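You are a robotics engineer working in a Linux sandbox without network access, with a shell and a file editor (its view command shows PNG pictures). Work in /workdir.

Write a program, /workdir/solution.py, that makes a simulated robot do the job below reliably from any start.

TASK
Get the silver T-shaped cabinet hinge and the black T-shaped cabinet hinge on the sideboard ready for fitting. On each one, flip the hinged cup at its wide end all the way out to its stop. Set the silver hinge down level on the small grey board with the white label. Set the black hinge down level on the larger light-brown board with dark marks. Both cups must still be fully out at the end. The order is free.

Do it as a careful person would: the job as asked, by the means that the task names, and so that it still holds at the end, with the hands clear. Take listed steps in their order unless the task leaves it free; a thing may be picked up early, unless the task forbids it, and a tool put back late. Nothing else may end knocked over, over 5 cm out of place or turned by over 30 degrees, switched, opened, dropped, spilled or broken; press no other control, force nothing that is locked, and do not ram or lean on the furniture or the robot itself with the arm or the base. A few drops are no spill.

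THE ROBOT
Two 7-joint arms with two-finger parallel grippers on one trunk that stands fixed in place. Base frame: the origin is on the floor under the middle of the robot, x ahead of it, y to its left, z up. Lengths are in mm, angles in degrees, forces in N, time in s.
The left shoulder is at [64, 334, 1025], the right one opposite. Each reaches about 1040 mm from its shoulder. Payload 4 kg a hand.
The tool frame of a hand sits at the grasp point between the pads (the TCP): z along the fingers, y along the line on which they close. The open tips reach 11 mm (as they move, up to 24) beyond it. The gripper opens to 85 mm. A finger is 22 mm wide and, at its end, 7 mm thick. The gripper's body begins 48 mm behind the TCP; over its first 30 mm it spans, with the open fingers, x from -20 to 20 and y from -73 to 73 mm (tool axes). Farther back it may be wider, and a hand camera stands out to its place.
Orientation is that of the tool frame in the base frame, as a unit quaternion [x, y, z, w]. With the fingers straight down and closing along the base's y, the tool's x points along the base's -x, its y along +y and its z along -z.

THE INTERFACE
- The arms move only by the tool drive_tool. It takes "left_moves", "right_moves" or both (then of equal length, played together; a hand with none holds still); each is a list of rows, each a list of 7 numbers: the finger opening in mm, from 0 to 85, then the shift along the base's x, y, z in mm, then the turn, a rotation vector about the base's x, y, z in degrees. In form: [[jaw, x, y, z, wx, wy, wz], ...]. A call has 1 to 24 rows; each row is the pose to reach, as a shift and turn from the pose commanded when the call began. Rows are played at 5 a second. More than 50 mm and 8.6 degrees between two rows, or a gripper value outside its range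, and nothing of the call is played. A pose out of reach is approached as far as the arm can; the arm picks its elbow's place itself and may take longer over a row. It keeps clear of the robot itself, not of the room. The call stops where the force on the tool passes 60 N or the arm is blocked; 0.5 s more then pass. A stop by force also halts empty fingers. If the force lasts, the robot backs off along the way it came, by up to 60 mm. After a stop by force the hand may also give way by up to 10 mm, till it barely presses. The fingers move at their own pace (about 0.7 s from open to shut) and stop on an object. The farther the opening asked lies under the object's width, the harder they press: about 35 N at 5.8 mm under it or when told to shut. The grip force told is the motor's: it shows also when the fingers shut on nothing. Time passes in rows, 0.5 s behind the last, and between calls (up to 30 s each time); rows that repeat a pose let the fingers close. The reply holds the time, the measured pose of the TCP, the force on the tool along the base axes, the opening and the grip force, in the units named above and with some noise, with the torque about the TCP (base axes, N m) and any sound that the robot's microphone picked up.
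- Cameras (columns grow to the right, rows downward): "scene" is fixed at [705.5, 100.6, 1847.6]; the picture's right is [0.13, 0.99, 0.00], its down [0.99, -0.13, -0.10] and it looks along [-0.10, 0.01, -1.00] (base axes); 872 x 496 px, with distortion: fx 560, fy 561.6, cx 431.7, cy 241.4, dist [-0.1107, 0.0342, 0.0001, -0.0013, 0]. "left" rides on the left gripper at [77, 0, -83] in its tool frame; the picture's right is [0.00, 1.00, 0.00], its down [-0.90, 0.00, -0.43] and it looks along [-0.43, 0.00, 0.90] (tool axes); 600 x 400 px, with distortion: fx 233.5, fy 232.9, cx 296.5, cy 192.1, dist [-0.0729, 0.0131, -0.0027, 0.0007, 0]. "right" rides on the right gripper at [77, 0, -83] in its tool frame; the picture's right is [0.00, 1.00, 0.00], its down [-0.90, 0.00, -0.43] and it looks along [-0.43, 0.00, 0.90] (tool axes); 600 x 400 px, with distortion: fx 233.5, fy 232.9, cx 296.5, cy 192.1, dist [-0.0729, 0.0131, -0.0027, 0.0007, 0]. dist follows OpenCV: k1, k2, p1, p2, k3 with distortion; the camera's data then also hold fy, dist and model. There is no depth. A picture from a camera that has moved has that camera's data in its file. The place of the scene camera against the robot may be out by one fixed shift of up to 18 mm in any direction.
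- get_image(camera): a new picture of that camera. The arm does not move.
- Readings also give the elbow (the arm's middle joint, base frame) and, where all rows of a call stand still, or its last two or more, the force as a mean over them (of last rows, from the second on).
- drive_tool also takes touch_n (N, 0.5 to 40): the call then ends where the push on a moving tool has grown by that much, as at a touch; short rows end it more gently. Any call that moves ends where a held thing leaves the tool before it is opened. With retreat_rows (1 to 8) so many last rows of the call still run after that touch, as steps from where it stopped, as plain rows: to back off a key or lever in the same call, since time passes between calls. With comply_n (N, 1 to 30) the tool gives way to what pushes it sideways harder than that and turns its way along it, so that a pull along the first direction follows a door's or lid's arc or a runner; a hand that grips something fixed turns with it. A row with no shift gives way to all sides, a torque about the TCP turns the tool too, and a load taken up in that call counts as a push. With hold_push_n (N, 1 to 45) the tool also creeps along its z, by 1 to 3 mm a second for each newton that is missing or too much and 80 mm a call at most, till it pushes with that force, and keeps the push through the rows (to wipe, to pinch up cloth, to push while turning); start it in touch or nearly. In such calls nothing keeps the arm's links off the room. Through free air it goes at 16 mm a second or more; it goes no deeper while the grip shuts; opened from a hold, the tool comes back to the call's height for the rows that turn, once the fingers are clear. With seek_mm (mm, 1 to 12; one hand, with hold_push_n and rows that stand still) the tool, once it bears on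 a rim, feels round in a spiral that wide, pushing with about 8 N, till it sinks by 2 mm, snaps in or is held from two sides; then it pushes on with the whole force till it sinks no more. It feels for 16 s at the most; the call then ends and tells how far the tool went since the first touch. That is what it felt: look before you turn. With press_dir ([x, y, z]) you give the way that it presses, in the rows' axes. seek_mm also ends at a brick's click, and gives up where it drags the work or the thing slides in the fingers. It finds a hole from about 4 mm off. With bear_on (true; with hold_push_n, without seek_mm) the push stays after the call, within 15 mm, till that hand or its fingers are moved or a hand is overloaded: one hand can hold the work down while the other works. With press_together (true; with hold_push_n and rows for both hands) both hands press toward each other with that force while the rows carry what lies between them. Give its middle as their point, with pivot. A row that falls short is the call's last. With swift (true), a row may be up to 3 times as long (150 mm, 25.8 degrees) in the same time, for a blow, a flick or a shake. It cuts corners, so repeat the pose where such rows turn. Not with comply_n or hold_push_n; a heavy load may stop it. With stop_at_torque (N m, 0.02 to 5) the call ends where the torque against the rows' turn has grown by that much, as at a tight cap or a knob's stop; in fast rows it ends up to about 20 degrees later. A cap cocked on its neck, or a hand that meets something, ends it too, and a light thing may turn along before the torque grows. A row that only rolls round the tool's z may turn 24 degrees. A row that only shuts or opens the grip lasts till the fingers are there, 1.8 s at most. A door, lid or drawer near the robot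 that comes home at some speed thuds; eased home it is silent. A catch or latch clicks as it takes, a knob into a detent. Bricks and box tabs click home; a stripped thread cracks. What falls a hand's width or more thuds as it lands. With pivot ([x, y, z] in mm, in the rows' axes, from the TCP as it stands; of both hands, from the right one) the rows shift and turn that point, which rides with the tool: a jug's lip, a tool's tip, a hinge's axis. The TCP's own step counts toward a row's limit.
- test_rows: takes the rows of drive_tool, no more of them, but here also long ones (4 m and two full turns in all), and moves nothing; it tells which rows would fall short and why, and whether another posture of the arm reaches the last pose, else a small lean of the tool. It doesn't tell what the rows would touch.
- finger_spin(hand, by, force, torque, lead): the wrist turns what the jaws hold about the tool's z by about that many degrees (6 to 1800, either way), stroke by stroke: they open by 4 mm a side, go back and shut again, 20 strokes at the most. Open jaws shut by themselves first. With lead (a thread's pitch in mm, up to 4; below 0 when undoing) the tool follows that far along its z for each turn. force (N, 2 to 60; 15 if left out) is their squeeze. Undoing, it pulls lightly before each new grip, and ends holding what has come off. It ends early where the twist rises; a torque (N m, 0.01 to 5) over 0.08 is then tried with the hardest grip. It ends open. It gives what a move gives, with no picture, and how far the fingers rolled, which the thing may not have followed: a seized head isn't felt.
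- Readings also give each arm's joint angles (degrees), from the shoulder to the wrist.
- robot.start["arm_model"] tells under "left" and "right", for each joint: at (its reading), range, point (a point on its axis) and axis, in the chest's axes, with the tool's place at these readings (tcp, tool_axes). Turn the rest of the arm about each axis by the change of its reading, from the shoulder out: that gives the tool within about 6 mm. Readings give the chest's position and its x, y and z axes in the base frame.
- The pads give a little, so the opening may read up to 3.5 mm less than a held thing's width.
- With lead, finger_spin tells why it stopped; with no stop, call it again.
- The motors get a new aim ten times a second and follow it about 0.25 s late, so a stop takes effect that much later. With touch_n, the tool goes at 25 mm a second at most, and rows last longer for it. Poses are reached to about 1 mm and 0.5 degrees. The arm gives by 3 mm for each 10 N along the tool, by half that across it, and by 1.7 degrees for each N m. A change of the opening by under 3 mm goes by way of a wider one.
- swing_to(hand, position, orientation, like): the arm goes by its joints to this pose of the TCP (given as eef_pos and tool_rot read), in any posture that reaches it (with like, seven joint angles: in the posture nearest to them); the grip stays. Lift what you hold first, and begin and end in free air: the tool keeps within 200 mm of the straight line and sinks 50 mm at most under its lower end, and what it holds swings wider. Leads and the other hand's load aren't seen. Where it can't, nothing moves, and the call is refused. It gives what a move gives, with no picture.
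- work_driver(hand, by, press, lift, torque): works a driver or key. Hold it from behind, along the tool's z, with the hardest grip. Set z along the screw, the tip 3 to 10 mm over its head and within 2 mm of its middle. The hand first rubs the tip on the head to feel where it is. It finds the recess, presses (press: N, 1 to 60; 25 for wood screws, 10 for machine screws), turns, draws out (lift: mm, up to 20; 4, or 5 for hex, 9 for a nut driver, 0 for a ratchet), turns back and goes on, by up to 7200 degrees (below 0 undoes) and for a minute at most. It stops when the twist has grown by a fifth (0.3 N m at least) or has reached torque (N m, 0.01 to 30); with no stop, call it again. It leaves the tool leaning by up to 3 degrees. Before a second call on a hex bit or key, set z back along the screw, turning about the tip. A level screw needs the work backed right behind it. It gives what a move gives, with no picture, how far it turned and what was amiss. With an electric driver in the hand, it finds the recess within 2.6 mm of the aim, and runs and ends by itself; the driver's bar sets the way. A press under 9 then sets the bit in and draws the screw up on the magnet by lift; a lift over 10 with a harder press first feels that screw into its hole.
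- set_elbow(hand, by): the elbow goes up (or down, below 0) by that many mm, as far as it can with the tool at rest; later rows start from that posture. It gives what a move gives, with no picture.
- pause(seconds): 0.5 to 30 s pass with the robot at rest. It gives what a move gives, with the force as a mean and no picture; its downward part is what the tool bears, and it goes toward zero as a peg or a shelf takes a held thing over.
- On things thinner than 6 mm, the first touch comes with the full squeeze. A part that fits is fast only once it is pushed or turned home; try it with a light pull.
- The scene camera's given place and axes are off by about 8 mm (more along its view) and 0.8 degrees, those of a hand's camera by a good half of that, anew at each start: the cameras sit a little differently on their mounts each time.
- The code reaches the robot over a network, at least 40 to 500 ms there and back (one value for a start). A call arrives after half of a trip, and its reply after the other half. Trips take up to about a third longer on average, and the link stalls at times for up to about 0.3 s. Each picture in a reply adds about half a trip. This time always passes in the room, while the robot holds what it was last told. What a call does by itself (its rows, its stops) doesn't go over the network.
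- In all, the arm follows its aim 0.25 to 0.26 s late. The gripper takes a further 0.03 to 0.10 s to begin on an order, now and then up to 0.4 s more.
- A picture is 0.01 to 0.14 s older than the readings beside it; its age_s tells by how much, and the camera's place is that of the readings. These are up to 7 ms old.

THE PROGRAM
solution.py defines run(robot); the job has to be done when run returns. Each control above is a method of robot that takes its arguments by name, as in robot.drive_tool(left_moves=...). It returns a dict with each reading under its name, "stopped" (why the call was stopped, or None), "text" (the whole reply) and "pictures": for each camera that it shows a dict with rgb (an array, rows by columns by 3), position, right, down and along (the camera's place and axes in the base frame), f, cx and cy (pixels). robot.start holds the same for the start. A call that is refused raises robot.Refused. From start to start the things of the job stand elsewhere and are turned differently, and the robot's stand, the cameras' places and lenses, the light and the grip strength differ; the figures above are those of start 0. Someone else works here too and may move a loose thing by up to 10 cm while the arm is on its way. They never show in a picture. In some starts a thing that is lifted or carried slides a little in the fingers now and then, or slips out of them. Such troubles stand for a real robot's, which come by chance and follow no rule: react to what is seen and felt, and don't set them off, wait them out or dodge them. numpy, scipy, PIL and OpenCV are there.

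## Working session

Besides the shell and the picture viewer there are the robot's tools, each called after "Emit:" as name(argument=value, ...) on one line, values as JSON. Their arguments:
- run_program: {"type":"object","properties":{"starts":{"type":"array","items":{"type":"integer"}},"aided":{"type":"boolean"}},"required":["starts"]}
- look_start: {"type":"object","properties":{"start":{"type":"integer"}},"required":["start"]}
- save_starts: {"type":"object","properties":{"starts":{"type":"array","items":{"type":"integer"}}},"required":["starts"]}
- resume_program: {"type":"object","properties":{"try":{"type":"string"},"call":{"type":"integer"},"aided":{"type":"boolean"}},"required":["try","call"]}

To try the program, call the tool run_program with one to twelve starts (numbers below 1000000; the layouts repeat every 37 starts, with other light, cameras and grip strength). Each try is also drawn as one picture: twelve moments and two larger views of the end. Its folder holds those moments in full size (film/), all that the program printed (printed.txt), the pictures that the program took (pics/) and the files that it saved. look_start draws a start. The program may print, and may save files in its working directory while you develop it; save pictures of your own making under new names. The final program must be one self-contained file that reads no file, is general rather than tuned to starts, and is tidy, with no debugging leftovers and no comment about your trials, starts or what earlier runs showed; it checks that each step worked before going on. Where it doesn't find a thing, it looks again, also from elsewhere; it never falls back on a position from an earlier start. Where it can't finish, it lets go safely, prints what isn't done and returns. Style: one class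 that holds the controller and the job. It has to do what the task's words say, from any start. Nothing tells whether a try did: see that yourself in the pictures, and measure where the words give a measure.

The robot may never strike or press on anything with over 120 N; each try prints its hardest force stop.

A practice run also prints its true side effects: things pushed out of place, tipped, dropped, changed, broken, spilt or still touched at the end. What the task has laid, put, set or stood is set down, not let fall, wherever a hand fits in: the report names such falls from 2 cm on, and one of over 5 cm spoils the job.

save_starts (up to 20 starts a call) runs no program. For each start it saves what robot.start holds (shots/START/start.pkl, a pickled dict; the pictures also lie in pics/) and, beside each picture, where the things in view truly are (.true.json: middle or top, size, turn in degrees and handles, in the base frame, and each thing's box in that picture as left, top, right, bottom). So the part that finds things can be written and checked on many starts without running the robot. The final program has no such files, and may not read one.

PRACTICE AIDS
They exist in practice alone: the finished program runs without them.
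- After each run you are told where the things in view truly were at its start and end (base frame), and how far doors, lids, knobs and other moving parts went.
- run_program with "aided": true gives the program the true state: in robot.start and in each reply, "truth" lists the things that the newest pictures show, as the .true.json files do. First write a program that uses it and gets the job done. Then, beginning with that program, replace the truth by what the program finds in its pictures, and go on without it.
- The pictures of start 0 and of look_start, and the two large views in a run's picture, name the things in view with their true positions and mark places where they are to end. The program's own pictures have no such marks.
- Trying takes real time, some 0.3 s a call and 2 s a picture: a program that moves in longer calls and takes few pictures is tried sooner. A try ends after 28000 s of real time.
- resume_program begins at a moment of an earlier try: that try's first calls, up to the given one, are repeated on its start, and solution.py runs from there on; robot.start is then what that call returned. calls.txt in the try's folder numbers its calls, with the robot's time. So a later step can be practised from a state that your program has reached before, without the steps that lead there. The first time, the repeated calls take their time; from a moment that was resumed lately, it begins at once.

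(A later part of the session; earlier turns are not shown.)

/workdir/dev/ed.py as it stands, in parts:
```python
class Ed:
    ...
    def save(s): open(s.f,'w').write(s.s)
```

```bash
cd /workdir && sed -n 800,1330p solution.py
```

```text
            raise RuntimeError("the sideboard is not in view")
        labels = cv2.connectedComponents(narrow)[1] * wide
        self.bare = labels == 1 + np.bincount(labels.ravel())[1:].argmax()
        top = np.zeros(MAP_SHAPE, np.uint8)
        self.stamp(top, points[self.bare], 1)
        self.inland = self.room(top == 0) - self.room(top > 0)
        self.clutter = cv2.erode(top, self.disc(8)) & (1 - wood)

    def doubt(self, points):
        """What a sighting loses for lying beyond the sideboard's edge."""
        cells = self.cells(points)
        return 0.3 * ramp(self.inland[cells], -10, -50) * self.mapped[cells]

    def unclutter(self):
        """Take the things of the job, which are modelled by themselves, off the clutter map."""
        known = np.zeros(MAP_SHAPE, np.uint8)
        for name, state in self.things.items():
            self.stamp(known, np.vstack(solids_of(name, state)), 1)
        self.clutter[cv2.dilate(known, self.disc(16)) > 0] = 0
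        self.clutter = cv2.morphologyEx(self.clutter, cv2.MORPH_OPEN, self.disc(4))

    @staticmethod
    def disc(radius):
        size = 2 * int(round(radius / MAP_CELL)) + 1
        return cv2.getStructuringElement(cv2.MORPH_ELLIPSE, (size, size))

    def cells(self, points):
        index = np.rint(((points - self.scene_shift)[..., :2] - MAP_CORNER) / MAP_CELL).astype(int)
        return tuple(np.moveaxis(np.clip(index, 0, np.array(MAP_SHAPE) - 1), -1, 0))

    def stamp(self, image, points, value):
        cv2.fillConvexPoly(image, cv2.convexHull(np.int32(np.c_[self.cells(points)[::-1]])), value)

    def heights(self, margin, without=None):
        """How high things stand over the top, each widened by a margin."""
        heights = np.float32(self.clutter) * CLUTTER_HEIGHT
        solids = [solid for name, state in self.things.items() if name != without
                  for solid in solids_of(name, state)]
        for solid in sorted(solids, key=lambda solid: solid[:, 2].max()):
            self.stamp(heights, solid, solid[:, 2].max() - self.top)
        return cv2.dilate(heights, self.disc(margin))

    def is_clear(self, heights, poses, skin):
        points = moved(np.asarray(poses), skin)
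        points = points[points[..., 2] < self.top + 70]
        return (points[:, 2] - self.top > heights[self.cells(points)] + 1.5).all()

    @staticmethod
    def room(blocked):
        """The distance from each cell to the nearest blocked one."""
        return MAP_CELL * cv2.distanceTransform(np.uint8(~blocked), cv2.DIST_L2, 5)

    def surface(self, board):
        return self.top + BOARD_SIZE[board][2]

    def margin_on(self, board, points):
        """How far points lie inside a board's outline."""
        local = moved(np.linalg.inv(frame(*self.things[board][:4])), points)
        return (np.array(BOARD_SIZE[board][:2]) / 2 - np.abs(local[..., :2])).min(-1)

    def settled(self, state):
        """A hinge's state at rest: with its weight as low as the top and the boards allow."""
        points, floor = supports(state[6]), self.top
        for board in self.things.keys() & BOARD_SIZE:
            over = self.margin_on(board, moved(frame(*state[:6]), points)) > 2.5
            floor = np.where(over, self.surface(board), floor)
        attitude, lift = frame(roll=90 * round(state[5] / 90)), 0.0
        weight = (*moved(attitude, CENTRE_OF_MASS)[0, :2], 1)
        for _ in range(2):
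            x, y, z = moved(attitude, points).T
            *slopes, lift = linprog(weight, -np.c_[x, y, np.ones(len(x))], z - floor,
                                    bounds=[(-0.5, 0.5), (-0.5, 0.5), (None, None)]).x
            pitch, roll = np.degrees(np.arctan(slopes)) * (-1, 1)
            attitude = frame(pitch=pitch, roll=roll) @ attitude
        _, pitch, roll = Rotation.from_matrix(attitude[:3, :3]).as_euler("ZYX", degrees=True)
        return np.array([*state[:2], lift, state[3], pitch, roll, state[6]])

    # Planning

    def choose(self, options, fits=lambda option: True):
        """The cheapest option that fits and whose path an arm can follow, with arm and posture."""
        if not options:
            return None
        paths, ranked = np.array([option.path for option in options]), []
        for hand, swivel in product(SIDES, (0, 35)):
            stretch = self.stretch(hand, paths).max(1)
            near = np.flatnonzero(stretch < 0.975)
            if len(near):
                joints = self.postures(hand, paths[near, 0], swivel)
                costs = (self.strain(hand, joints, paths[near]) + 8 * (hand in self.parked)
                         + 200 * np.maximum(stretch[near] - 0.9, 0)
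                         + np.abs(joints - self.reading[hand + "_joint angles"]).sum(1) / 60
                         + np.maximum(-SIDES[hand] * paths[near, :, 1, 3].T, 0).max(0) / 15)
                ranked += [(cost + options[i].cost, i, hand, posture)
                           for cost, i, posture in zip(costs, near, joints) if np.isfinite(cost)]
        for _, i, hand, joints in sorted(ranked, key=first):
            if (hand, options[i].key) not in self.failures and fits(options[i]):
                return SimpleNamespace(**vars(options[i]), hand=hand, joints=joints)
        return None

    @staticmethod
    def option(path, cost, **details):
        """A way to do a step. The fourth pose of its path is where the work begins."""
        path = np.array(path)
        key = tuple(np.rint(np.append(path[3, :3, 3] / 8, path[3, :3, 0] * 6)))
        return SimpleNamespace(path=path, cost=cost, key=key, **details)

    def plan_look(self, point):
        """A look at a point from as nearly above as an arm can manage."""
        options = []
        for chain, lean, yaw in product(self.chains.values(), (0, 20, 40, 55), range(0, 360, 30)):
            leaning = frame(yaw=heading(point - chain.shoulder), pitch=-lean)
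            pose = frame(*point) @ look_from(leaning @ frame(yaw=yaw, roll=180), FAR)
            sight = moved(pose, CAMERA_MOUNT)[0] - point
            slant = np.degrees(np.arccos(sight[2] / np.linalg.norm(sight)))
            if slant < 50:
                options.append(self.option([pose] * 4, slant / 2))
        return self.choose(options)

    def plan_flip(self, hinge, state):
        """Strokes that flip a cup where the hinge lies, if it lies well and leaves room."""
        base = frame(*state[:6])
        ends = moved(base, BAR_ENDS)
        if state[2] > self.top + 1:
            rest = max(self.margin_on(board, ends).min() for board in BOARD_SIZE)
        else:
            rest = self.inland[self.cells(ends)].min() - 15
        if rest < 0 or np.abs(state[4:6]).max() > 1:
            return None
        heights, skin, options = self.heights(6, hinge), hand_skin(FLANGE_GAP), []
        heights[heights > state[2] - self.top + 3] += 5
        for tilt, facing in product((-40, -30, -20, -10, 0, 10), (1, -1)):
            strokes = base @ flange_strokes(state[6], tilt, facing)
            path = way_in(base, astride(tilt + 20, facing), strokes[0, 0])
            path += [*strokes[0, ::8], *strokes[-1, ::8], frame(z=RETREAT) @ strokes[-1, -1]]
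            camera_dip = max(facing * tilt, facing * (tilt + 38))
            if camera_dip < 29 and self.is_clear(heights, strokes, skin):
                options.append(self.option([*path, path[1]], abs(tilt + 20) / 3, step=self.flip,
                                           tilt=tilt, facing=facing))
        return self.choose(options)

    def plan_tip(self, hinge, state):
        """A push on the top of the flange that tips a hinge from its side onto its underside."""
        base = frame(*(state - PROPPED)[:4])
        heights, options = self.heights(6, hinge), []
        for tilt, facing in LEANS:
            tips = frame(-22, np.sign(state[5]) * np.array([-26, 22]), 44)
            push = base @ tips @ astride(tilt, facing) @ frame(z=-tip_reach(TIPPING_GAP))
            path = way_in(base, astride(tilt, facing), push[0])
            if self.is_clear(heights, push, hand_skin(TIPPING_GAP)):
                options.append(self.option([*path, *push, path[1]], abs(tilt) / 4, step=self.tip))
        return self.choose(options)

    def route(self, heights, start, goal):
        """Hinge poses from start to goal: low, round what is tall, and away from the edges."""
        share = np.linspace(0, 1, 7)[:, None]
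        across = np.cross((0, 0, 1), goal[:3] - start[:3])
        ways = (start[:4] + share * (goal - start)[:4] + np.array([0, -1, 1, -2, 2])[:, None, None]
                * share * (1 - share) * np.append(0.7 * across, 0))
        cells = self.cells(ways[..., :3])
        ways[..., 2] = heights[cells]
        cost = (heights[cells] + 2 * np.maximum(60 - self.inland[cells], 0)).sum(1)
        way = ways[np.argmin(cost + (0, 25, 25, 70, 70))]
        way[:, 2] = self.top + np.maximum(way[:, 2] + CARRY_CLEARANCE, CARRY_HEIGHT)
        return frame(*way.T)

    def grips_on(self, hinge, state):
        """For each lean of the hand, the best hold on a hinge that leaves its neighbours alone."""
        base, around, grips = frame(*state[:6]), self.heights(3, hinge), []
        cup = np.vstack(solids_of(hinge, np.append(np.zeros(6), state[6]))[2:])
        for holds, (tilt, facing) in product((holds_astride, holds_from_side), LEANS):
            for grip, width, gap, cost in holds(state[6], tilt, facing):
                skin = moved(grip, hand_skin(gap))
                in_cup = ((skin > cup.min(0) - 4) & (skin < cup.max(0) + 4)).all(1).any()
                if (min(self.stretch(hand, base @ grip) for hand in SIDES) < 1 and not in_cup
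                        and self.is_clear(around, base, skin)):
                    cost += abs(tilt) / 4 + max(facing * tilt, 0) / 3
                    grips.append(SimpleNamespace(grip=grip, width=width, gap=gap, cost=cost))
                    break
        return grips

    def plan_carry(self, hinge, state, goals):
        """A hold on a hinge and a way to one of the goals, each a place, a yaw and a cost."""
        base, apart, below = frame(*state[:6]), self.heights(6, hinge), self.heights(80, hinge)
        grips, options = self.grips_on(hinge, state), []
        for *place, yaw, goal_cost in goals if grips else ():
            short = wrapped(yaw - state[3])
            for turn in [short] + [short - 360 * np.sign(short)] * int(abs(short) > 120):
                goal = np.array([*place, state[3] + turn, 0, 0, state[6]])
                route, end = self.route(below, state, goal), frame(*goal[:4])
                for way in grips:
                    pose = base @ way.grip
                    path = [*way_in(base, way.grip, pose), pose, *route @ way.grip,
                            end @ way.grip, *way_in(end, way.grip, end @ way.grip)[:0:-1]]
                    cost = way.cost + goal_cost + abs(turn) / 30
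                    options.append(self.option(path, cost, step=self.carry, way=way, goal=goal,
                                               turn=turn))
        return self.choose(options, lambda option: self.is_clear(
            apart, option.path[4:], hand_skin(option.way.gap)))

    def board_goals(self, hinge):
        """Ways for a hinge to lie on its board: best in the middle and along it."""
        board = BOARD_OF[hinge]
        state, (length, width, _) = self.things[board], BOARD_SIZE[board]
        inward = -state[:2] / np.linalg.norm(state[:2]) * max(width / 2 - 42, 0)
        across = 14 if length < 120 else 0
        return [(*state[:2] + share * inward, self.surface(board), state[3] + turn,
                 across * abs(np.sin(np.radians(turn))) + 40 * share)
                for turn in range(0, 360, 20) for share in (0, 1)[:1 + inward.any()]]

    def plan_detour(self, hinge):
        """A carry to a free spot from which the next step of the job can be done."""
        state, board = self.things[hinge], self.things[BOARD_OF[hinge]]
        spots = self.map_points(10).reshape(-1, 3)
        room = self.room((self.inland < 0) | (self.heights(0, hinge) > 0))[self.cells(spots)]
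        shoulders = np.array([chain.shoulder for chain in self.chains.values()])
        spans = np.linalg.norm(spots[:, None] - shoulders, axis=2)
        taker, giver = (np.linalg.norm(shoulders - thing[:3], axis=1).argmin()
                        for thing in (board, state))
        costs = (np.linalg.norm(spots - state[:3], axis=1) / 4 + 4 * np.maximum(110 - room, 0)
                 + np.abs(spans.min(1) - EASY_REACH)
                 + np.maximum(spans[:, [taker, giver]] - EASY_REACH - 90, 0).sum(1))
        costs[room < 60] = np.inf
        tried = self.used_spots[-3:]
        for aside in (0, 0, 60, -60, 0, 90, -90, 0):
            for spot in tried:
                costs[np.linalg.norm(spots - spot, axis=1) < 70] = np.inf
            if np.isinf(costs.min()):
                break
            spot = spots[costs.argmin()]
            tried.append(spot)
            goals = [(*spot, heading(shoulders[taker] - spot) + aside + turn, abs(turn) / 3)
                     for turn in range(-180, 180, 30)]
            plan = self.plan_carry(hinge, state, goals)
            if plan and self.plan_next(hinge, plan.goal):
                self.used_spots.append(spot)
                return plan
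        return None

    def plan_next(self, hinge, state):
        """The next step for a hinge in this state, if it can be done right there."""
        real, self.things[hinge] = self.things[hinge], state
        if abs(state[5]) > 60:
            plan = self.plan_tip(hinge, state)
        elif self.is_out(hinge):
            plan = self.plan_carry(hinge, state, self.board_goals(hinge))
        else:
            plan = self.plan_flip(hinge, state)
        self.things[hinge] = real
        return plan

    # Looking

    def looks_at(self, point, count):
        """Hand camera pictures of a place, each from elsewhere than those before it."""
        for _ in range(count + 3):
            plan = self.plan_look(point) if count else None
            if plan is None:
                return
            if self.take_up(plan):
                view = self.picture(plan.hand)
                if plan.hand in self.mounts:
                    count -= 1
                    yield view
                self.failures.add((plan.hand, plan.key))

    def wide_views(self):
        """Pictures that cover the sideboard, each with the middle and radius of its part."""
        for hand in SIDES:
            self.park(hand)
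        view = self.picture("scene")
        if self.bare is None:
            self.map_sideboard(view)
        top = self.map_points()[self.inland > 0]
        yield view, (top.min(0) + top.max(0)) / 2, np.ptp(top, axis=0)[:2] / 2 + 30
        places = self.map_points(110)[self.inland[::110, ::110] > -60]
        for place in sorted(places, key=np.linalg.norm):
            for view in self.looks_at(place, 1):
                yield view, place, 200

    def overviews(self, names):
        """Search the sideboard picture by picture. Yields each time that all things were found."""
        missing = list(names)
        for view, middle, radius in self.wide_views():
            for name in missing[:]:
                cup = self.things[name][6] if name in self.things else 0
                found = self.locate(name, view, np.array([*middle, 0, 0, 0, cup]), radius)
                if found is not None:
                    self.things[name] = found
                    missing.remove(name)
            if not missing:
                yield
                missing = list(names)
        raise RuntimeError(f"the {missing[0]} cannot be found")

    def inspect(self, name):
        """Measure a thing from close by, searching the sideboard if it is gone; gives the view."""
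        search = self.overviews([name])
        while True:
            for view in self.looks_at(self.things[name][:3], 2):
                if self.track(view, [name]):
                    return view
            next(search)

    def survey(self):
        """Find the things, measure the height of the top and align the map with the hands."""
        for hand in SIDES:
            self.read_view(hand, self.robot.start["pictures"][hand])  # begins the calibration
        next(self.overviews(THINGS))
        self.unclutter()
        rough, levels, weights = dict(self.things), [], []
        for name in THINGS:
            view = self.inspect(name)
            if name in BOARD_SIZE:
                board, _, _ = self.fit(name, view, self.things[name], (30, 30, 30, 9, 0, 0, 0))
                self.things[name] = board
                sight = view.eye - board[:3]
                slant = np.linalg.norm(sight[:2]) / sight[2]
                levels.append(board[2])
                weights.append(1 / (1 + (4 * slant) ** 2))
                self.top = np.average(levels, weights=weights)
                for state in self.things.values():
                    state[2] = self.top
        self.scene_shift[:2] = np.median([self.things[n] - rough[n] for n in THINGS], axis=0)[:2]
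        self.unclutter()

    def look_closely(self, hand, *names):
        """Measure things from where the hand is. True if each is about where it was thought."""
        before = dict(self.things)
        view = self.picture(hand)
        if hand not in self.mounts:
            self.unsure.update(names)
            return False
        self.track(view, names)
        changes = np.array([self.things[name] - before[name] for name in THINGS])
        return (not self.unsure.intersection(names) and np.abs(changes[:, :3]).max() < 12
                and np.abs(wrapped(2 * changes[:, 3])).max() < 24)

    # The job

    def is_out(self, hinge):
        """Whether a cup was pressed to its stop and, once on its board, is seen to be there."""
        fallen_back = self.is_placed(hinge) and self.things[hinge][6] < NEARLY_OUT
        return hinge in self.at_stop and not fallen_back

    def is_placed(self, hinge):
        state, board = self.things[hinge], BOARD_OF[hinge]
        off_middle = np.linalg.norm((state - self.things[board])[:2])
        return bool(off_middle < 0.24 * BOARD_SIZE[board][1] and np.abs(state[4:6]).max() < 1
                    and abs(state[2] - self.surface(board)) < 3)

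    def approach(self, hinge, plan):
        """Bring a hand close over a hinge. True if the plan still holds after a look from there."""
        if not self.take_up(plan):
            return False
        if self.drive(plan.hand, plan.path[1]):
            unmoved = self.look_closely(plan.hand, hinge)
            if hinge not in self.unsure:
                return unmoved
        self.failures.add((plan.hand, plan.key))
        return False

    def grasp(self, plan, pose, width):
        """Feel the way down to a pose and close the fingers. True if they hold that width."""
        self.drive(plan.hand, pose, pace=5, touch_n=5)
        if self.is_at(plan.hand, pose):
            self.set_jaw(plan.hand, 0)
            if self.grips(plan.hand, width):
                return True
        self.failures.add((plan.hand, plan.key))
        return False

    def withdraw(self, hand, opening, look, *names):
        """Let go, back off upward and look. True if the things are about where they should be."""
        self.set_jaw(hand, opening)
        self.drive(hand, frame(z=RETREAT) @ self.tool(hand), pace=20)
        self.jaws[hand] = WIDE
        self.drive(hand, look)
        return self.look_closely(hand, *names)

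    def turn_cup(self, hinge, plan):
        """Turn a cup in strokes till the pads slip. Gives the last twist, or None if one fails."""
        hand, state = plan.hand, self.things[hinge]
        base = frame(*state[:6])
        strokes = base @ flange_strokes(state[6], plan.tilt, plan.facing)
        self.jaws[hand] = FLANGE_GAP
        self.drive(hand, frame(z=HOVER) @ strokes[0, 0])
        for number, stroke in enumerate(strokes):
            if number:
                self.set_jaw(hand, FLANGE_GAP)
            if not (self.grasp(plan, stroke[0], FLANGE_WIDTH) and self.drive(hand, *stroke[1:])
                    and self.grips(hand, FLANGE_WIDTH)):
                self.failures.add((hand, plan.key))
                return None
            state[6] += (CUP_STOP - state[6]) / (len(strokes) - number)
        return -base[:3, 1] @ self.reading[hand + "_moment"]

    def flip(self, hinge, plan):
        """Turn a cup out, then look anew and press it on until its stop is felt."""
        if not self.approach(hinge, plan):
            return
        self.jolted.discard(hinge)
        for _ in range(3):
            pressing = self.things[hinge][6] >= NEARLY_OUT
            twist = self.turn_cup(hinge, plan)
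            unmoved = self.withdraw(plan.hand, FLANGE_GAP, plan.path[-1], hinge)
            if self.things[hinge][6] < NEARLY_OUT:
                self.at_stop.discard(hinge)
            elif pressing and twist is not None:
                self.at_stop.add(hinge)
            if twist is None or not unmoved or pressing and twist > STOP_TWIST:
                return

    def tip(self, hinge, plan):
        """Tip a hinge that lies on its side back onto its underside."""
        planned = self.things[hinge]
        if not self.approach(hinge, plan):
            return
        change = frame(*self.things[hinge][:4]) @ np.linalg.inv(frame(*planned[:4]))
        hover, start, end, look = change @ plan.path[2:]
        self.jaws[plan.hand] = TIPPING_GAP
        if self.drive(plan.hand, hover) and self.drive(plan.hand, start, end, pace=4, touch_n=5):
            self.things[hinge] = self.settled(self.things[hinge] * (1, 1, 1, 1, 0, 0, 1))
        self.failures.add((plan.hand, plan.key))
        self.withdraw(plan.hand, TIPPING_GAP, look, hinge)

    def bring(self, hinge, plan, goal):
        """Carry the held hinge to over a goal. True if it got there."""
        start = self.things[hinge]
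        route = self.route(self.heights(80, hinge), start, goal)
        arrived = self.drive(plan.hand, *route @ plan.way.grip, pace=25, twist=6)
        pose = self.tool(plan.hand) @ np.linalg.inv(plan.way.grip)
        midway = (start[3] + goal[3]) / 2
        yaw = midway + wrapped(heading(pose[:3, 0]) - midway)
        self.things[hinge] = np.array([*pose[:3, 3], yaw, 0, 0, start[6]])
        return arrived and self.grips(plan.hand, plan.way.width)

    def carry(self, hinge, plan):
        """Pick a hinge up and set it down at the plan's goal, following its board if that moved."""
        hand, way, board, goal = plan.hand, plan.way, BOARD_OF[hinge], plan.goal.copy()
        spot = self.things[board]
        if not self.approach(hinge, plan):
            return
        start = self.things[hinge]
        goal[3] = start[3] + plan.turn + wrapped(goal[3] - start[3] - plan.turn)
        grip = frame(*start[:6]) @ way.grip
        self.jaws[hand] = way.gap
        self.drive(hand, frame(z=HOVER) @ grip)
        delivered = False
        if self.grasp(plan, grip, way.width):
            arrived = self.bring(hinge, plan, goal)
            if arrived and goal[2] > self.top:
                found = self.locate(board, self.picture(hand), spot, 130)
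                if found is not None and np.linalg.norm(found[:2] - spot[:2]) > 3:
                    self.things[board] = found
                    goal[:2] += found[:2] - spot[:2]
                    arrived = self.bring(hinge, plan, goal)
            if not arrived and self.grips(hand, way.width):
                self.failures.add((hand, plan.key))
                self.bring(hinge, plan, start)
            self.things[hinge] = self.settled(self.things[hinge])
            delivered = self.grips(hand, way.width)
            if delivered:
                self.set_down(hand, frame(*self.things[hinge][:6]) @ way.grip)
            else:
                self.drive(hand, frame(z=25) @ self.tool(hand))
        if not delivered or way.width != BAR_WIDTH:
            self.jolted.add(hinge)
        look = frame(*self.things[hinge][:4]) @ look_from(way.grip, NEAR)
        self.withdraw(hand, way.gap, look, hinge, *[board] * self.is_placed(hinge))

    def set_down(self, hand, pose):
        """Lower a held hinge to the pose, and on until it bears on what is under it."""
        if self.drive(hand, frame(z=9) @ pose, pace=4, touch_n=8):
            self.drive(hand, frame(z=-25) @ pose, pace=1.2, touch_n=7)

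    def prepare(self, hinge):
        """Work on a hinge step by step until it is done or no step is left."""
        for _ in range(14):
            for name in (hinge, BOARD_OF[hinge]):
                if name in self.unsure:
                    self.inspect(name)
            if self.is_out(hinge) and self.is_placed(hinge):
                plan = hinge in self.jolted and self.plan_flip(hinge, self.things[hinge])
            else:
                plan = self.plan_next(hinge, self.things[hinge]) or self.plan_detour(hinge)
            if not plan:
                return
            plan.step(hinge, plan)

    def undone(self):
        return [hinge for hinge in BOARD_OF if hinge in self.unsure or hinge not in self.things
                or not (self.is_out(hinge) and self.is_placed(hinge))]

    def let_go(self, hand):
        """Set down whatever a hand still holds, and lift the hand off it."""
        if self.jaws[hand] == 0:
            self.drive(hand, frame(z=-80) @ self.tool(hand), pace=3, touch_n=8)
            self.set_jaw(hand, min(self.gap(hand) + 14, WIDE))
            self.drive(hand, frame(z=HOVER) @ self.tool(hand))

    def attempt(self, step, *details):
        """Take a step. If it cannot be finished, say why, let go and give False."""
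        try:
            step(*details)
        except Exception as trouble:
            print(f"Trouble: {trouble}")
            for hand in SIDES:
                self.let_go(hand)
            return False
        return True

    def run(self):
        for _ in range(3 if self.attempt(self.survey) else 0):
            for hinge in self.undone():
                self.attempt(self.prepare, hinge)
            for hinge in BOARD_OF:
                self.attempt(self.inspect, hinge)
            if not self.undone():
                break
            self.failures.clear()
        for hand in SIDES:
            self.attempt(self.park, hand)
        for hinge in self.undone():
            print(f"Not done: the {hinge} is not seen on the {BOARD_OF[hinge]} with its cup out.")


def run(robot):
    HingeJob(robot).run()
```

Emit:
run_program(starts=[20,21,22,23,24,25], aided=false)

```text
start 20: the program ran to its end; ended at 603 s after 199 calls; force stops 0; side effects: none; picture: runs/021_start20/film.png
truly, at the start (base frame, mm): cup hinge cup middle [842.0, 298.0, 927.0], turned to -0.0 degrees (shut 0.0, open 100.0); cup hinge middle [832.0, 246.0, 927.0], turned -101.0 degrees; board coupon middle [611.0, 130.0, 929.0], turned -64.0 degrees; cup hinge cup middle [680.0, -68.0, 927.0], turned to -0.0 degrees (shut 0.0, open 100.0); cup hinge middle [677.0, -121.0, 927.0], turned -93.0 degrees; rough beech front middle [941.0, 58.0, 930.0], turned -140.0 degrees
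truly, at the end (base frame, mm): cup hinge cup middle [625.0, 101.0, 962.0], turned to 100.0 degrees (shut 0.0, open 100.0); cup hinge middle [604.0, 146.0, 945.0], turned 115.0 degrees; board coupon middle [611.0, 130.0, 929.0], turned -64.0 degrees; cup hinge cup middle [947.0, 68.0, 964.0], turned to 100.0 degrees (shut 0.0, open 100.0); cup hinge middle [900.0, 52.0, 947.0], turned -161.0 degrees; rough beech front middle [941.0, 58.0, 930.0], turned -140.0 degrees
truly, parts that move: cup hinge cup turns from 0 (shut) to 100 (open) degrees: -0 at the start, -0 to -0 on the way, -0 at the end; cup hinge cup turns from 0 (shut) to 100 (open) degrees: -0 at the start, -0 to 100 on the way, 100 at the end; left case latch turns from 0 (shut) to 100 (open) degrees: 100 at the start, 100 to 100 on the way, 100 at the end; cup hinge cup turns from 0 (shut) to 100 (open) degrees: -0 at the start, -0 to -0 on the way, -0 at the end; cup hinge cup turns from 0 (shut) to 100 (open) degrees: -0 at the start, -0 to -0 on the way, -0 at the end; cup hinge cup turns from 0 (shut) to 100 (open) degrees: -0 at the start, -0 to -0 on the way, -0 at the end; cup hinge cup turns from 0 (shut) to 100 (open) degrees: -0 at the start, -0 to -0 on the way, -0 at the end; cup hinge cup turns from 0 (shut) to 100 (open) degrees: 0.1 at the start, 0.1 to 0.1 on the way, 0.1 at the end

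start 21: the program ran to its end; ended at 311 s after 159 calls; force stops 0; side effects: none; picture: runs/021_start21/film.png
truly, at the start (base frame, mm): cup hinge cup middle [830.0, 90.0, 927.0], turned to -0.0 degrees (shut 0.0, open 100.0); cup hinge middle [880.0, 71.0, 927.0], turned -21.0 degrees; board coupon middle [639.0, 60.0, 929.0], turned -130.0 degrees; cup hinge cup middle [674.0, -200.0, 927.0], turned to -0.0 degrees (shut 0.0, open 100.0); cup hinge middle [659.0, -250.0, 927.0], turned -107.0 degrees; rough beech front middle [978.0, -135.0, 930.0], turned 10.0 degrees
truly, at the end (base frame, mm): cup hinge cup middle [606.0, 39.0, 962.0], turned to 100.0 degrees (shut 0.0, open 100.0); cup hinge middle [648.0, 64.0, 945.0], turned 30.0 degrees; board coupon middle [639.0, 60.0, 929.0], turned -130.0 degrees; cup hinge cup middle [1014.0, -128.0, 964.0], turned to 100.0 degrees (shut 0.0, open 100.0); cup hinge middle [965.0, -138.0, 947.0], turned -169.0 degrees; rough beech front middle [978.0, -135.0, 930.0], turned 10.0 degrees
truly, parts that move: cup hinge cup turns from 0 (shut) to 100 (open) degrees: -0 at the start, -0 to -0 on the way, -0 at the end; cup hinge cup turns from 0 (shut) to 100 (open) degrees: -0 at the start, -0 to -0 on the way, -0 at the end; left case latch turns from 0 (shut) to 100 (open) degrees: 100 at the start, 100 to 100 on the way, 100 at the end; right case latch turns from 0 (shut) to 100 (open) degrees: 100 at the start, 100 to 100 on the way, 100 at the end; cup hinge cup turns from 0 (shut) to 100 (open) degrees: 0 at the start, 0 to 0 on the way, 0 at the end; cup hinge cup turns from 0 (shut) to 100 (open) degrees: -0 at the start, -0 to -0 on the way, -0 at the end; cup hinge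 cup turns from 0 (shut) to 100 (open) degrees: -0 at the start, -0 to -0 on the way, -0 at the end; cup hinge cup turns from 0 (shut) to 100 (open) degrees: 0 at the start, 0 to 0 on the way, -0 at the end

start 22: the program ran to its end; ended at 336 s after 168 calls; force stops 0; side effects: none; picture: runs/021_start22/film.png
truly, at the start (base frame, mm): cup hinge cup middle [776.0, 161.0, 927.0], turned to -0.0 degrees (shut 0.0, open 100.0); cup hinge middle [750.0, 115.0, 927.0], turned -119.0 degrees; board coupon middle [636.0, -63.0, 929.0], turned -107.0 degrees; cup hinge cup middle [497.0, 69.0, 927.0], turned to -0.0 degrees (shut 0.0, open 100.0); cup hinge middle [530.0, 28.0, 927.0], turned -52.0 degrees; rough beech front middle [886.0, -88.0, 930.0], turned -68.0 degrees
truly, at the end (base frame, mm): cup hinge cup middle [638.0, -103.0, 962.0], turned to 100.0 degrees (shut 0.0, open 100.0); cup hinge middle [635.0, -54.0, 945.0], turned 93.0 degrees; board coupon middle [636.0, -63.0, 929.0], turned -107.0 degrees; cup hinge cup middle [916.0, -107.0, 964.0], turned to 100.0 degrees (shut 0.0, open 100.0); cup hinge middle [873.0, -83.0, 947.0], turned 152.0 degrees; rough beech front middle [886.0, -88.0, 930.0], turned -68.0 degrees
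truly, parts that move: cup hinge cup turns from 0 (shut) to 100 (open) degrees: -0 at the start, -0 to -0 on the way, 0 at the end; cup hinge cup turns from 0 (shut) to 100 (open) degrees: -0 at the start, -0 to -0 on the way, -0 at the end; cup hinge cup turns from 0 (shut) to 100 (open) degrees: -0 at the start, -0 to -0 on the way, -0 at the end; cup hinge cup turns from 0 (shut) to 100 (open) degrees: -0 at the start, -0 to -0 on the way, -0 at the end; cup hinge cup turns from 0 (shut) to 100 (open) degrees: -0 at the start, -0 to -0 on the way, -0 at the end; cup hinge cup turns from 0 (shut) to 100 (open) degrees: 0 at the start, 0 to 0 on the way, 0 at the end; cup hinge cup turns from 0 (shut) to 100 (open) degrees: -0 at the start, -0 to 100 on the way, 100 at the end; cup hinge cup turns from 0 (shut) to 100 (open) degrees: 36.4 at the start, 36.4 to 36.4 on the way, 36.4 at the end

start 23: the program ran to its end; ended at 272 s after 133 calls; force stops 0; side effects: none; picture: runs/021_start23/film.png
truly, at the start (base frame, mm): cup hinge cup middle [546.0, 156.0, 927.0], turned to -0.0 degrees (shut 0.0, open 100.0); cup hinge middle [577.0, 113.0, 927.0], turned -54.0 degrees; board coupon middle [673.0, 47.0, 929.0], turned 12.0 degrees; cup hinge cup middle [663.0, -136.0, 927.0], turned to -0.0 degrees (shut 0.0, open 100.0); cup hinge middle [688.0, -182.0, 927.0], turned -62.0 degrees; rough beech front middle [870.0, -157.0, 930.0], turned 145.0 degrees
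truly, at the end (base frame, mm): cup hinge cup middle [636.0, 39.0, 962.0], turned to 100.0 degrees (shut 0.0, open 100.0); cup hinge middle [684.0, 49.0, 945.0], turned 11.0 degrees; board coupon middle [673.0, 47.0, 929.0], turned 12.0 degrees; cup hinge cup middle [837.0, -162.0, 964.0], turned to 100.0 degrees (shut 0.0, open 100.0); cup hinge middle [886.0, -157.0, 947.0], turned 6.0 degrees; rough beech front middle [870.0, -157.0, 930.0], turned 145.0 degrees
truly, parts that move: cup hinge cup turns from 0 (shut) to 100 (open) degrees: -0 at the start, -0 to -0 on the way, -0 at the end; cup hinge cup turns from 0 (shut) to 100 (open) degrees: -0 at the start, -0 to 72.1 on the way, 72.1 at the end; left case latch turns from 0 (shut) to 100 (open) degrees: 100 at the start, 100 to 100 on the way, 100 at the end; cup hinge cup turns from 0 (shut) to 100 (open) degrees: -0 at the start, -0 to -0 on the way, -0 at the end; cup hinge cup turns from 0 (shut) to 100 (open) degrees: 37.2 at the start, 37.2 to 37.2 on the way, 37.2 at the end; cup hinge cup turns from 0 (shut) to 100 (open) degrees: 37.2 at the start, 37.2 to 37.2 on the way, 37.2 at the end; cup hinge cup turns from 0 (shut) to 100 (open) degrees: 74 at the start, 74 to 74 on the way, 74 at the end; cup hinge cup turns from 0 (shut) to 100 (open) degrees: 74.1 at the start, 74.1 to 74.1 on the way, 74.1 at the end

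start 24: the program ran to its end; ended at 505 s after 213 calls; force stops 0; side effects: none; picture: runs/021_start24/film.png
truly, at the start (base frame, mm): cup hinge cup middle [541.0, 203.0, 927.0], turned to -0.0 degrees (shut 0.0, open 100.0); cup hinge middle [492.0, 183.0, 927.0], turned -158.0 degrees; board coupon middle [555.0, 19.0, 929.0], turned -142.0 degrees; cup hinge cup middle [465.0, 37.0, 927.0], turned to -0.0 degrees (shut 0.0, open 100.0); cup hinge middle [445.0, -11.0, 927.0], turned -113.0 degrees; rough beech front middle [808.0, 255.0, 930.0], turned -117.0 degrees
truly, at the end (base frame, mm): cup hinge cup middle [583.0, 40.0, 962.0], turned to 100.0 degrees (shut 0.0, open 100.0); cup hinge middle [544.0, 9.0, 945.0], turned -142.0 degrees; board coupon middle [555.0, 19.0, 929.0], turned -142.0 degrees; cup hinge cup middle [836.0, 233.0, 964.0], turned to 100.0 degrees (shut 0.0, open 100.0); cup hinge middle [797.0, 263.0, 947.0], turned 143.0 degrees; rough beech front middle [808.0, 255.0, 930.0], turned -117.0 degrees
truly, parts that move: cup hinge cup turns from 0 (shut) to 100 (open) degrees: -0 at the start, -0 to -0 on the way, -0 at the end; cup hinge cup turns from 0 (shut) to 100 (open) degrees: -0 at the start, -0 to -0 on the way, 0 at the end; cup hinge cup turns from 0 (shut) to 100 (open) degrees: 36.4 at the start, 36.4 to 74.3 on the way, 74.3 at the end; cup hinge cup turns from 0 (shut) to 100 (open) degrees: 36.4 at the start, 36.4 to 36.4 on the way, 36.4 at the end; cup hinge cup turns from 0 (shut) to 100 (open) degrees: 74.3 at the start, 74.3 to 74.3 on the way, 74.3 at the end; cup hinge cup turns from 0 (shut) to 100 (open) degrees: 74.7 at the start, 74.7 to 74.7 on the way, 74.7 at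 the end; cup hinge cup turns from 0 (shut) to 100 (open) degrees: 74.7 at the start, 74.7 to 74.7 on the way, 74.7 at the end; cup hinge cup turns from 0 (shut) to 100 (open) degrees: 100 at the start, 100 to 100 on the way, 100 at the end

start 25: the program ran to its end; ended at 433 s after 190 calls; force stops 0; side effects: none; picture: runs/021_start25/film.png
truly, at the start (base frame, mm): cup hinge cup middle [412.0, 322.0, 927.0], turned to -0.0 degrees (shut 0.0, open 100.0); cup hinge middle [459.0, 298.0, 927.0], turned -27.0 degrees; board coupon middle [657.0, 180.0, 929.0], turned -124.0 degrees; cup hinge cup middle [468.0, 146.0, 927.0], turned to -0.0 degrees (shut 0.0, open 100.0); cup hinge middle [434.0, 106.0, 927.0], turned -131.0 degrees; rough beech front middle [843.0, -120.0, 930.0], turned 154.0 degrees
truly, at the end (base frame, mm): cup hinge cup middle [637.0, 149.0, 962.0], turned to 100.0 degrees (shut 0.0, open 100.0); cup hinge middle [665.0, 190.0, 945.0], turned 55.0 degrees; board coupon middle [658.0, 180.0, 929.0], turned -124.0 degrees; cup hinge cup middle [876.0, -137.0, 964.0], turned to 100.0 degrees (shut 0.0, open 100.0); cup hinge middle [831.0, -115.0, 947.0], turned 154.0 degrees; rough beech front middle [843.0, -120.0, 930.0], turned 154.0 degrees
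truly, parts that move: cup hinge cup turns from 0 (shut) to 100 (open) degrees: -0 at the start, -0 to -0 on the way, -0 at the end; cup hinge cup turns from 0 (shut) to 100 (open) degrees: -0 at the start, -0 to -0 on the way, -0 at the end; cup hinge cup turns from 0 (shut) to 100 (open) degrees: -0 at the start, -0 to -0 on the way, 0 at the end; cup hinge cup turns from 0 (shut) to 100 (open) degrees: 36.1 at the start, 36.1 to 36.1 on the way, 36.1 at the end; cup hinge cup turns from 0 (shut) to 100 (open) degrees: 36.3 at the start, 36.3 to 36.4 on the way, 36.4 at the end; cup hinge cup turns from 0 (shut) to 100 (open) degrees: 70.3 at the start, 70.3 to 70.8 on the way, 70.8 at the end; cup hinge cup turns from 0 (shut) to 100 (open) degrees: 70.9 at the start, 70.9 to 70.9 on the way, 70.9 at the end; cup hinge cup turns from 0 (shut) to 100 (open) degrees: 70.9 at the start, 70.9 to 70.9 on the way, 70.9 at the end
```

```bash
cd /workdir && for s in 20 21 22 23 24 25; do echo "== $s"; cat runs/021_start$s/printed.txt; ls runs/021_start$s; done; head -30 runs/021_start20/calls.txt | cut -c1-260
```

```text
== 20
calls.txt
film
film.png
pics
printed.txt
solution.py
== 21
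calls.txt
film
film.png
pics
printed.txt
solution.py
== 22
calls.txt
film
film.png
pics
printed.txt
solution.py
== 23
calls.txt
film
film.png
pics
printed.txt
solution.py
== 24
calls.txt
film
film.png
pics
printed.txt
solution.py
== 25
calls.txt
film
film.png
pics
printed.txt
solution.py
1 9.1 s swing_to
2 17.1 s swing_to
3 17.1 s get_image
4 42.5 s swing_to
5 42.6 s test_rows
6 43.7 s pause
7 43.7 s get_image
8 48.0 s swing_to
9 48.1 s test_rows
10 49.1 s pause
11 49.2 s get_image
12 53.5 s swing_to
13 53.6 s test_rows
14 54.7 s pause
15 54.7 s get_image
16 68.0 s swing_to
17 73.0 s swing_to
18 73.1 s test_rows
19 74.2 s pause
20 74.2 s get_image
21 87.3 s swing_to
22 91.6 s swing_to
23 91.7 s test_rows
24 93.0 s drive_tool
25 94.1 s pause
26 94.1 s get_image
27 117.5 s drive_tool
28 120.3 s drive_tool
29 121.8 s drive_tool
30 127.1 s drive_tool
```

View /workdir/runs/021_start20/film.png

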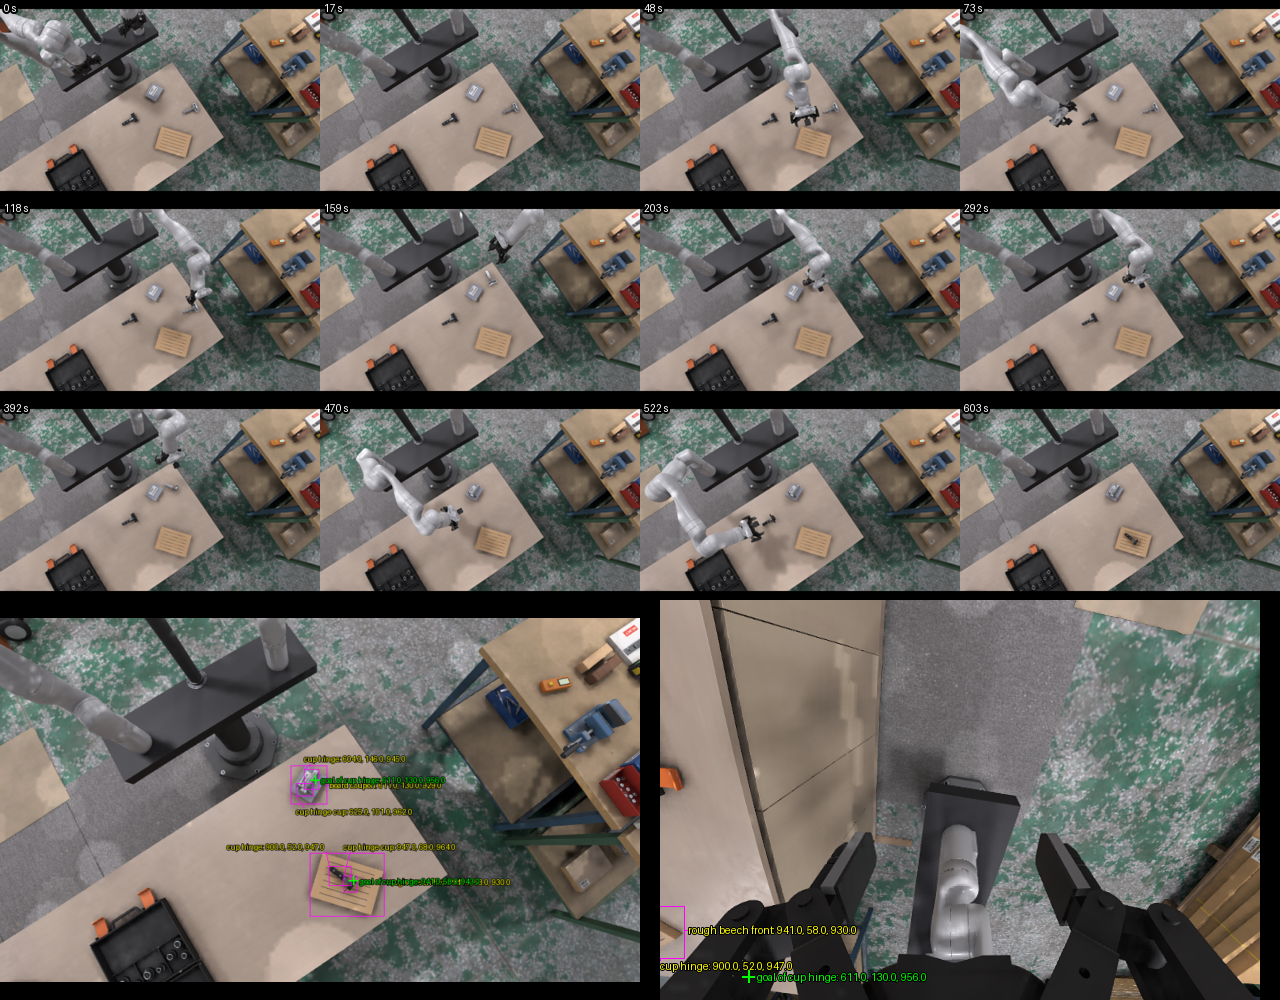

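```bash
cd /workdir && awk '{printf "%s:%s:%s  ", $1,$2,substr($4,1,5); if (NR%8==0) print ""}' runs/021_start20/calls.txt; echo; ls runs/021_start20/pics | grep png | tr '\n' ' '; ls runs/021_start20/film
```

```text
1:9.1:swing  2:17.1:swing  3:17.1:get_i  4:42.5:swing  5:42.6:test_  6:43.7:pause  7:43.7:get_i  8:48.0:swing  
9:48.1:test_  10:49.1:pause  11:49.2:get_i  12:53.5:swing  13:53.6:test_  14:54.7:pause  15:54.7:get_i  16:68.0:swing  
17:73.0:swing  18:73.1:test_  19:74.2:pause  20:74.2:get_i  21:87.3:swing  22:91.6:swing  23:91.7:test_  24:93.0:drive  
25:94.1:pause  26:94.1:get_i  27:117.5:drive  28:120.3:drive  29:121.8:drive  30:127.1:drive  31:128.9:drive  32:131.7:drive  
33:133.2:drive  34:134.4:drive  35:135.4:drive  36:136.5:pause  37:136.5:get_i  38:159.0:drive  39:164.5:swing  40:164.6:test_  
41:165.8:drive  42:166.8:pause  43:166.9:get_i  44:192.6:drive  45:195.3:drive  46:197.2:drive  47:199.8:drive  48:201.1:drive  
49:202.9:drive  50:204.3:drive  51:206.5:drive  52:207.9:drive  53:209.7:drive  54:211.2:drive  55:213.4:drive  56:214.8:drive  
57:216.0:drive  58:217.1:drive  59:218.2:pause  60:218.3:get_i  61:249.5:drive  62:252.3:drive  63:253.7:drive  64:255.9:drive  
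65:257.6:drive  66:258.8:drive  67:259.8:drive  68:260.9:pause  69:260.9:get_i  70:292.2:drive  71:295.2:drive  72:296.8:drive  
73:298.9:drive  74:300.3:drive  75:301.5:drive  76:302.4:drive  77:303.5:pause  78:303.6:get_i  79:315.4:drive  80:317.6:swing  
81:317.7:test_  82:318.9:drive  83:319.9:pause  84:320.0:get_i  85:351.3:drive  86:354.1:drive  87:355.7:drive  88:357.2:drive  
89:358.4:drive  90:359.2:drive  91:360.3:pause  92:360.3:get_i  93:391.5:drive  94:395.0:swing  95:395.0:test_  96:396.2:drive  
97:397.3:pause  98:397.3:get_i  99:405.8:drive  100:408.8:drive  101:410.4:drive  102:415.4:drive  103:416.5:pause  104:416.6:get_i  
105:417.9:drive  106:421.2:drive  107:422.6:drive  108:423.8:drive  109:425.1:drive  110:426.1:pause  111:426.2:get_i  112:429.1:drive  
113:431.6:swing  114:431.7:test_  115:432.9:drive  116:433.9:pause  117:434.0:get_i  118:436.8:drive  119:439.8:drive  120:441.4:drive  
121:443.5:drive  122:444.9:drive  123:446.1:drive  124:447.3:drive  125:448.3:pause  126:448.4:get_i  127:450.3:drive  128:454.7:swing  
129:459.4:swing  130:459.4:test_  131:460.6:drive  132:461.7:pause  133:461.8:get_i  134:469.7:drive  135:472.5:drive  136:473.9:drive  
137:476.1:drive  138:477.4:drive  139:479.2:drive  140:480.8:drive  141:483.0:drive  142:484.4:drive  143:486.3:drive  144:487.8:drive  
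145:490.2:drive  146:491.5:drive  147:492.7:drive  148:494.0:drive  149:495.1:pause  150:495.2:get_i  151:497.1:drive  152:499.9:drive  
153:501.4:drive  154:503.6:drive  155:505.0:drive  156:506.2:drive  157:507.3:drive  158:508.3:pause  159:508.4:get_i  160:510.2:drive  
161:513.2:drive  162:514.8:drive  163:516.9:drive  164:518.3:drive  165:519.5:drive  166:520.5:drive  167:521.5:pause  168:521.6:get_i  
169:525.0:drive  170:526.8:swing  171:526.9:test_  172:528.2:drive  173:529.3:pause  174:529.4:get_i  175:537.9:drive  176:541.5:drive  
177:543.0:drive  178:547.9:drive  179:549.0:pause  180:549.0:get_i  181:552.6:drive  182:553.9:drive  183:557.5:drive  184:558.9:drive  
185:560.2:drive  186:561.5:drive  187:562.6:pause  188:562.7:get_i  189:572.0:drive  190:579.0:swing  191:583.8:swing  192:583.8:test_  
193:584.9:pause  194:585.0:get_i  195:594.9:swing  196:595.0:test_  197:596.0:pause  198:596.1:get_i  199:602.9:swing  
000_left.png 000_right.png 000_scene.png 005_scene.png 010_left.png 015_left.png 020_left.png 027_right.png 035_left.png 049_left.png 056_left.png 076_left.png 086_left.png 096_left.png 103_left.png 112_left.png 119_left.png 126_left.png 133_left.png 139_left.png 149_left.png 156_right.png 175_right.png 184_right.png 194_right.png 200_right.png 206_right.png 215_right.png 222_left.png 226_left.png 00_0s.png
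01_17s.png
02_48s.png
03_73s.png
04_118s.png
05_159s.png
06_203s.png
07_292s.png
08_392s.png
09_470s.png
10_522s.png
11_603s.png
```

```bash
cd /workdir && python3 -c "
from PIL import Image
import glob
ns=['035','049','056','076','086','096','103','112','119']
W=Image.new('RGB',(1800,1200))
for i,n in enumerate(ns):
    W.paste(Image.open(f'runs/021_start20/pics/{n}_left.png'),(600*(i%3),400*(i//3)))
W.save('/tmp/m20.png')
"
```

```text
(no output)
```

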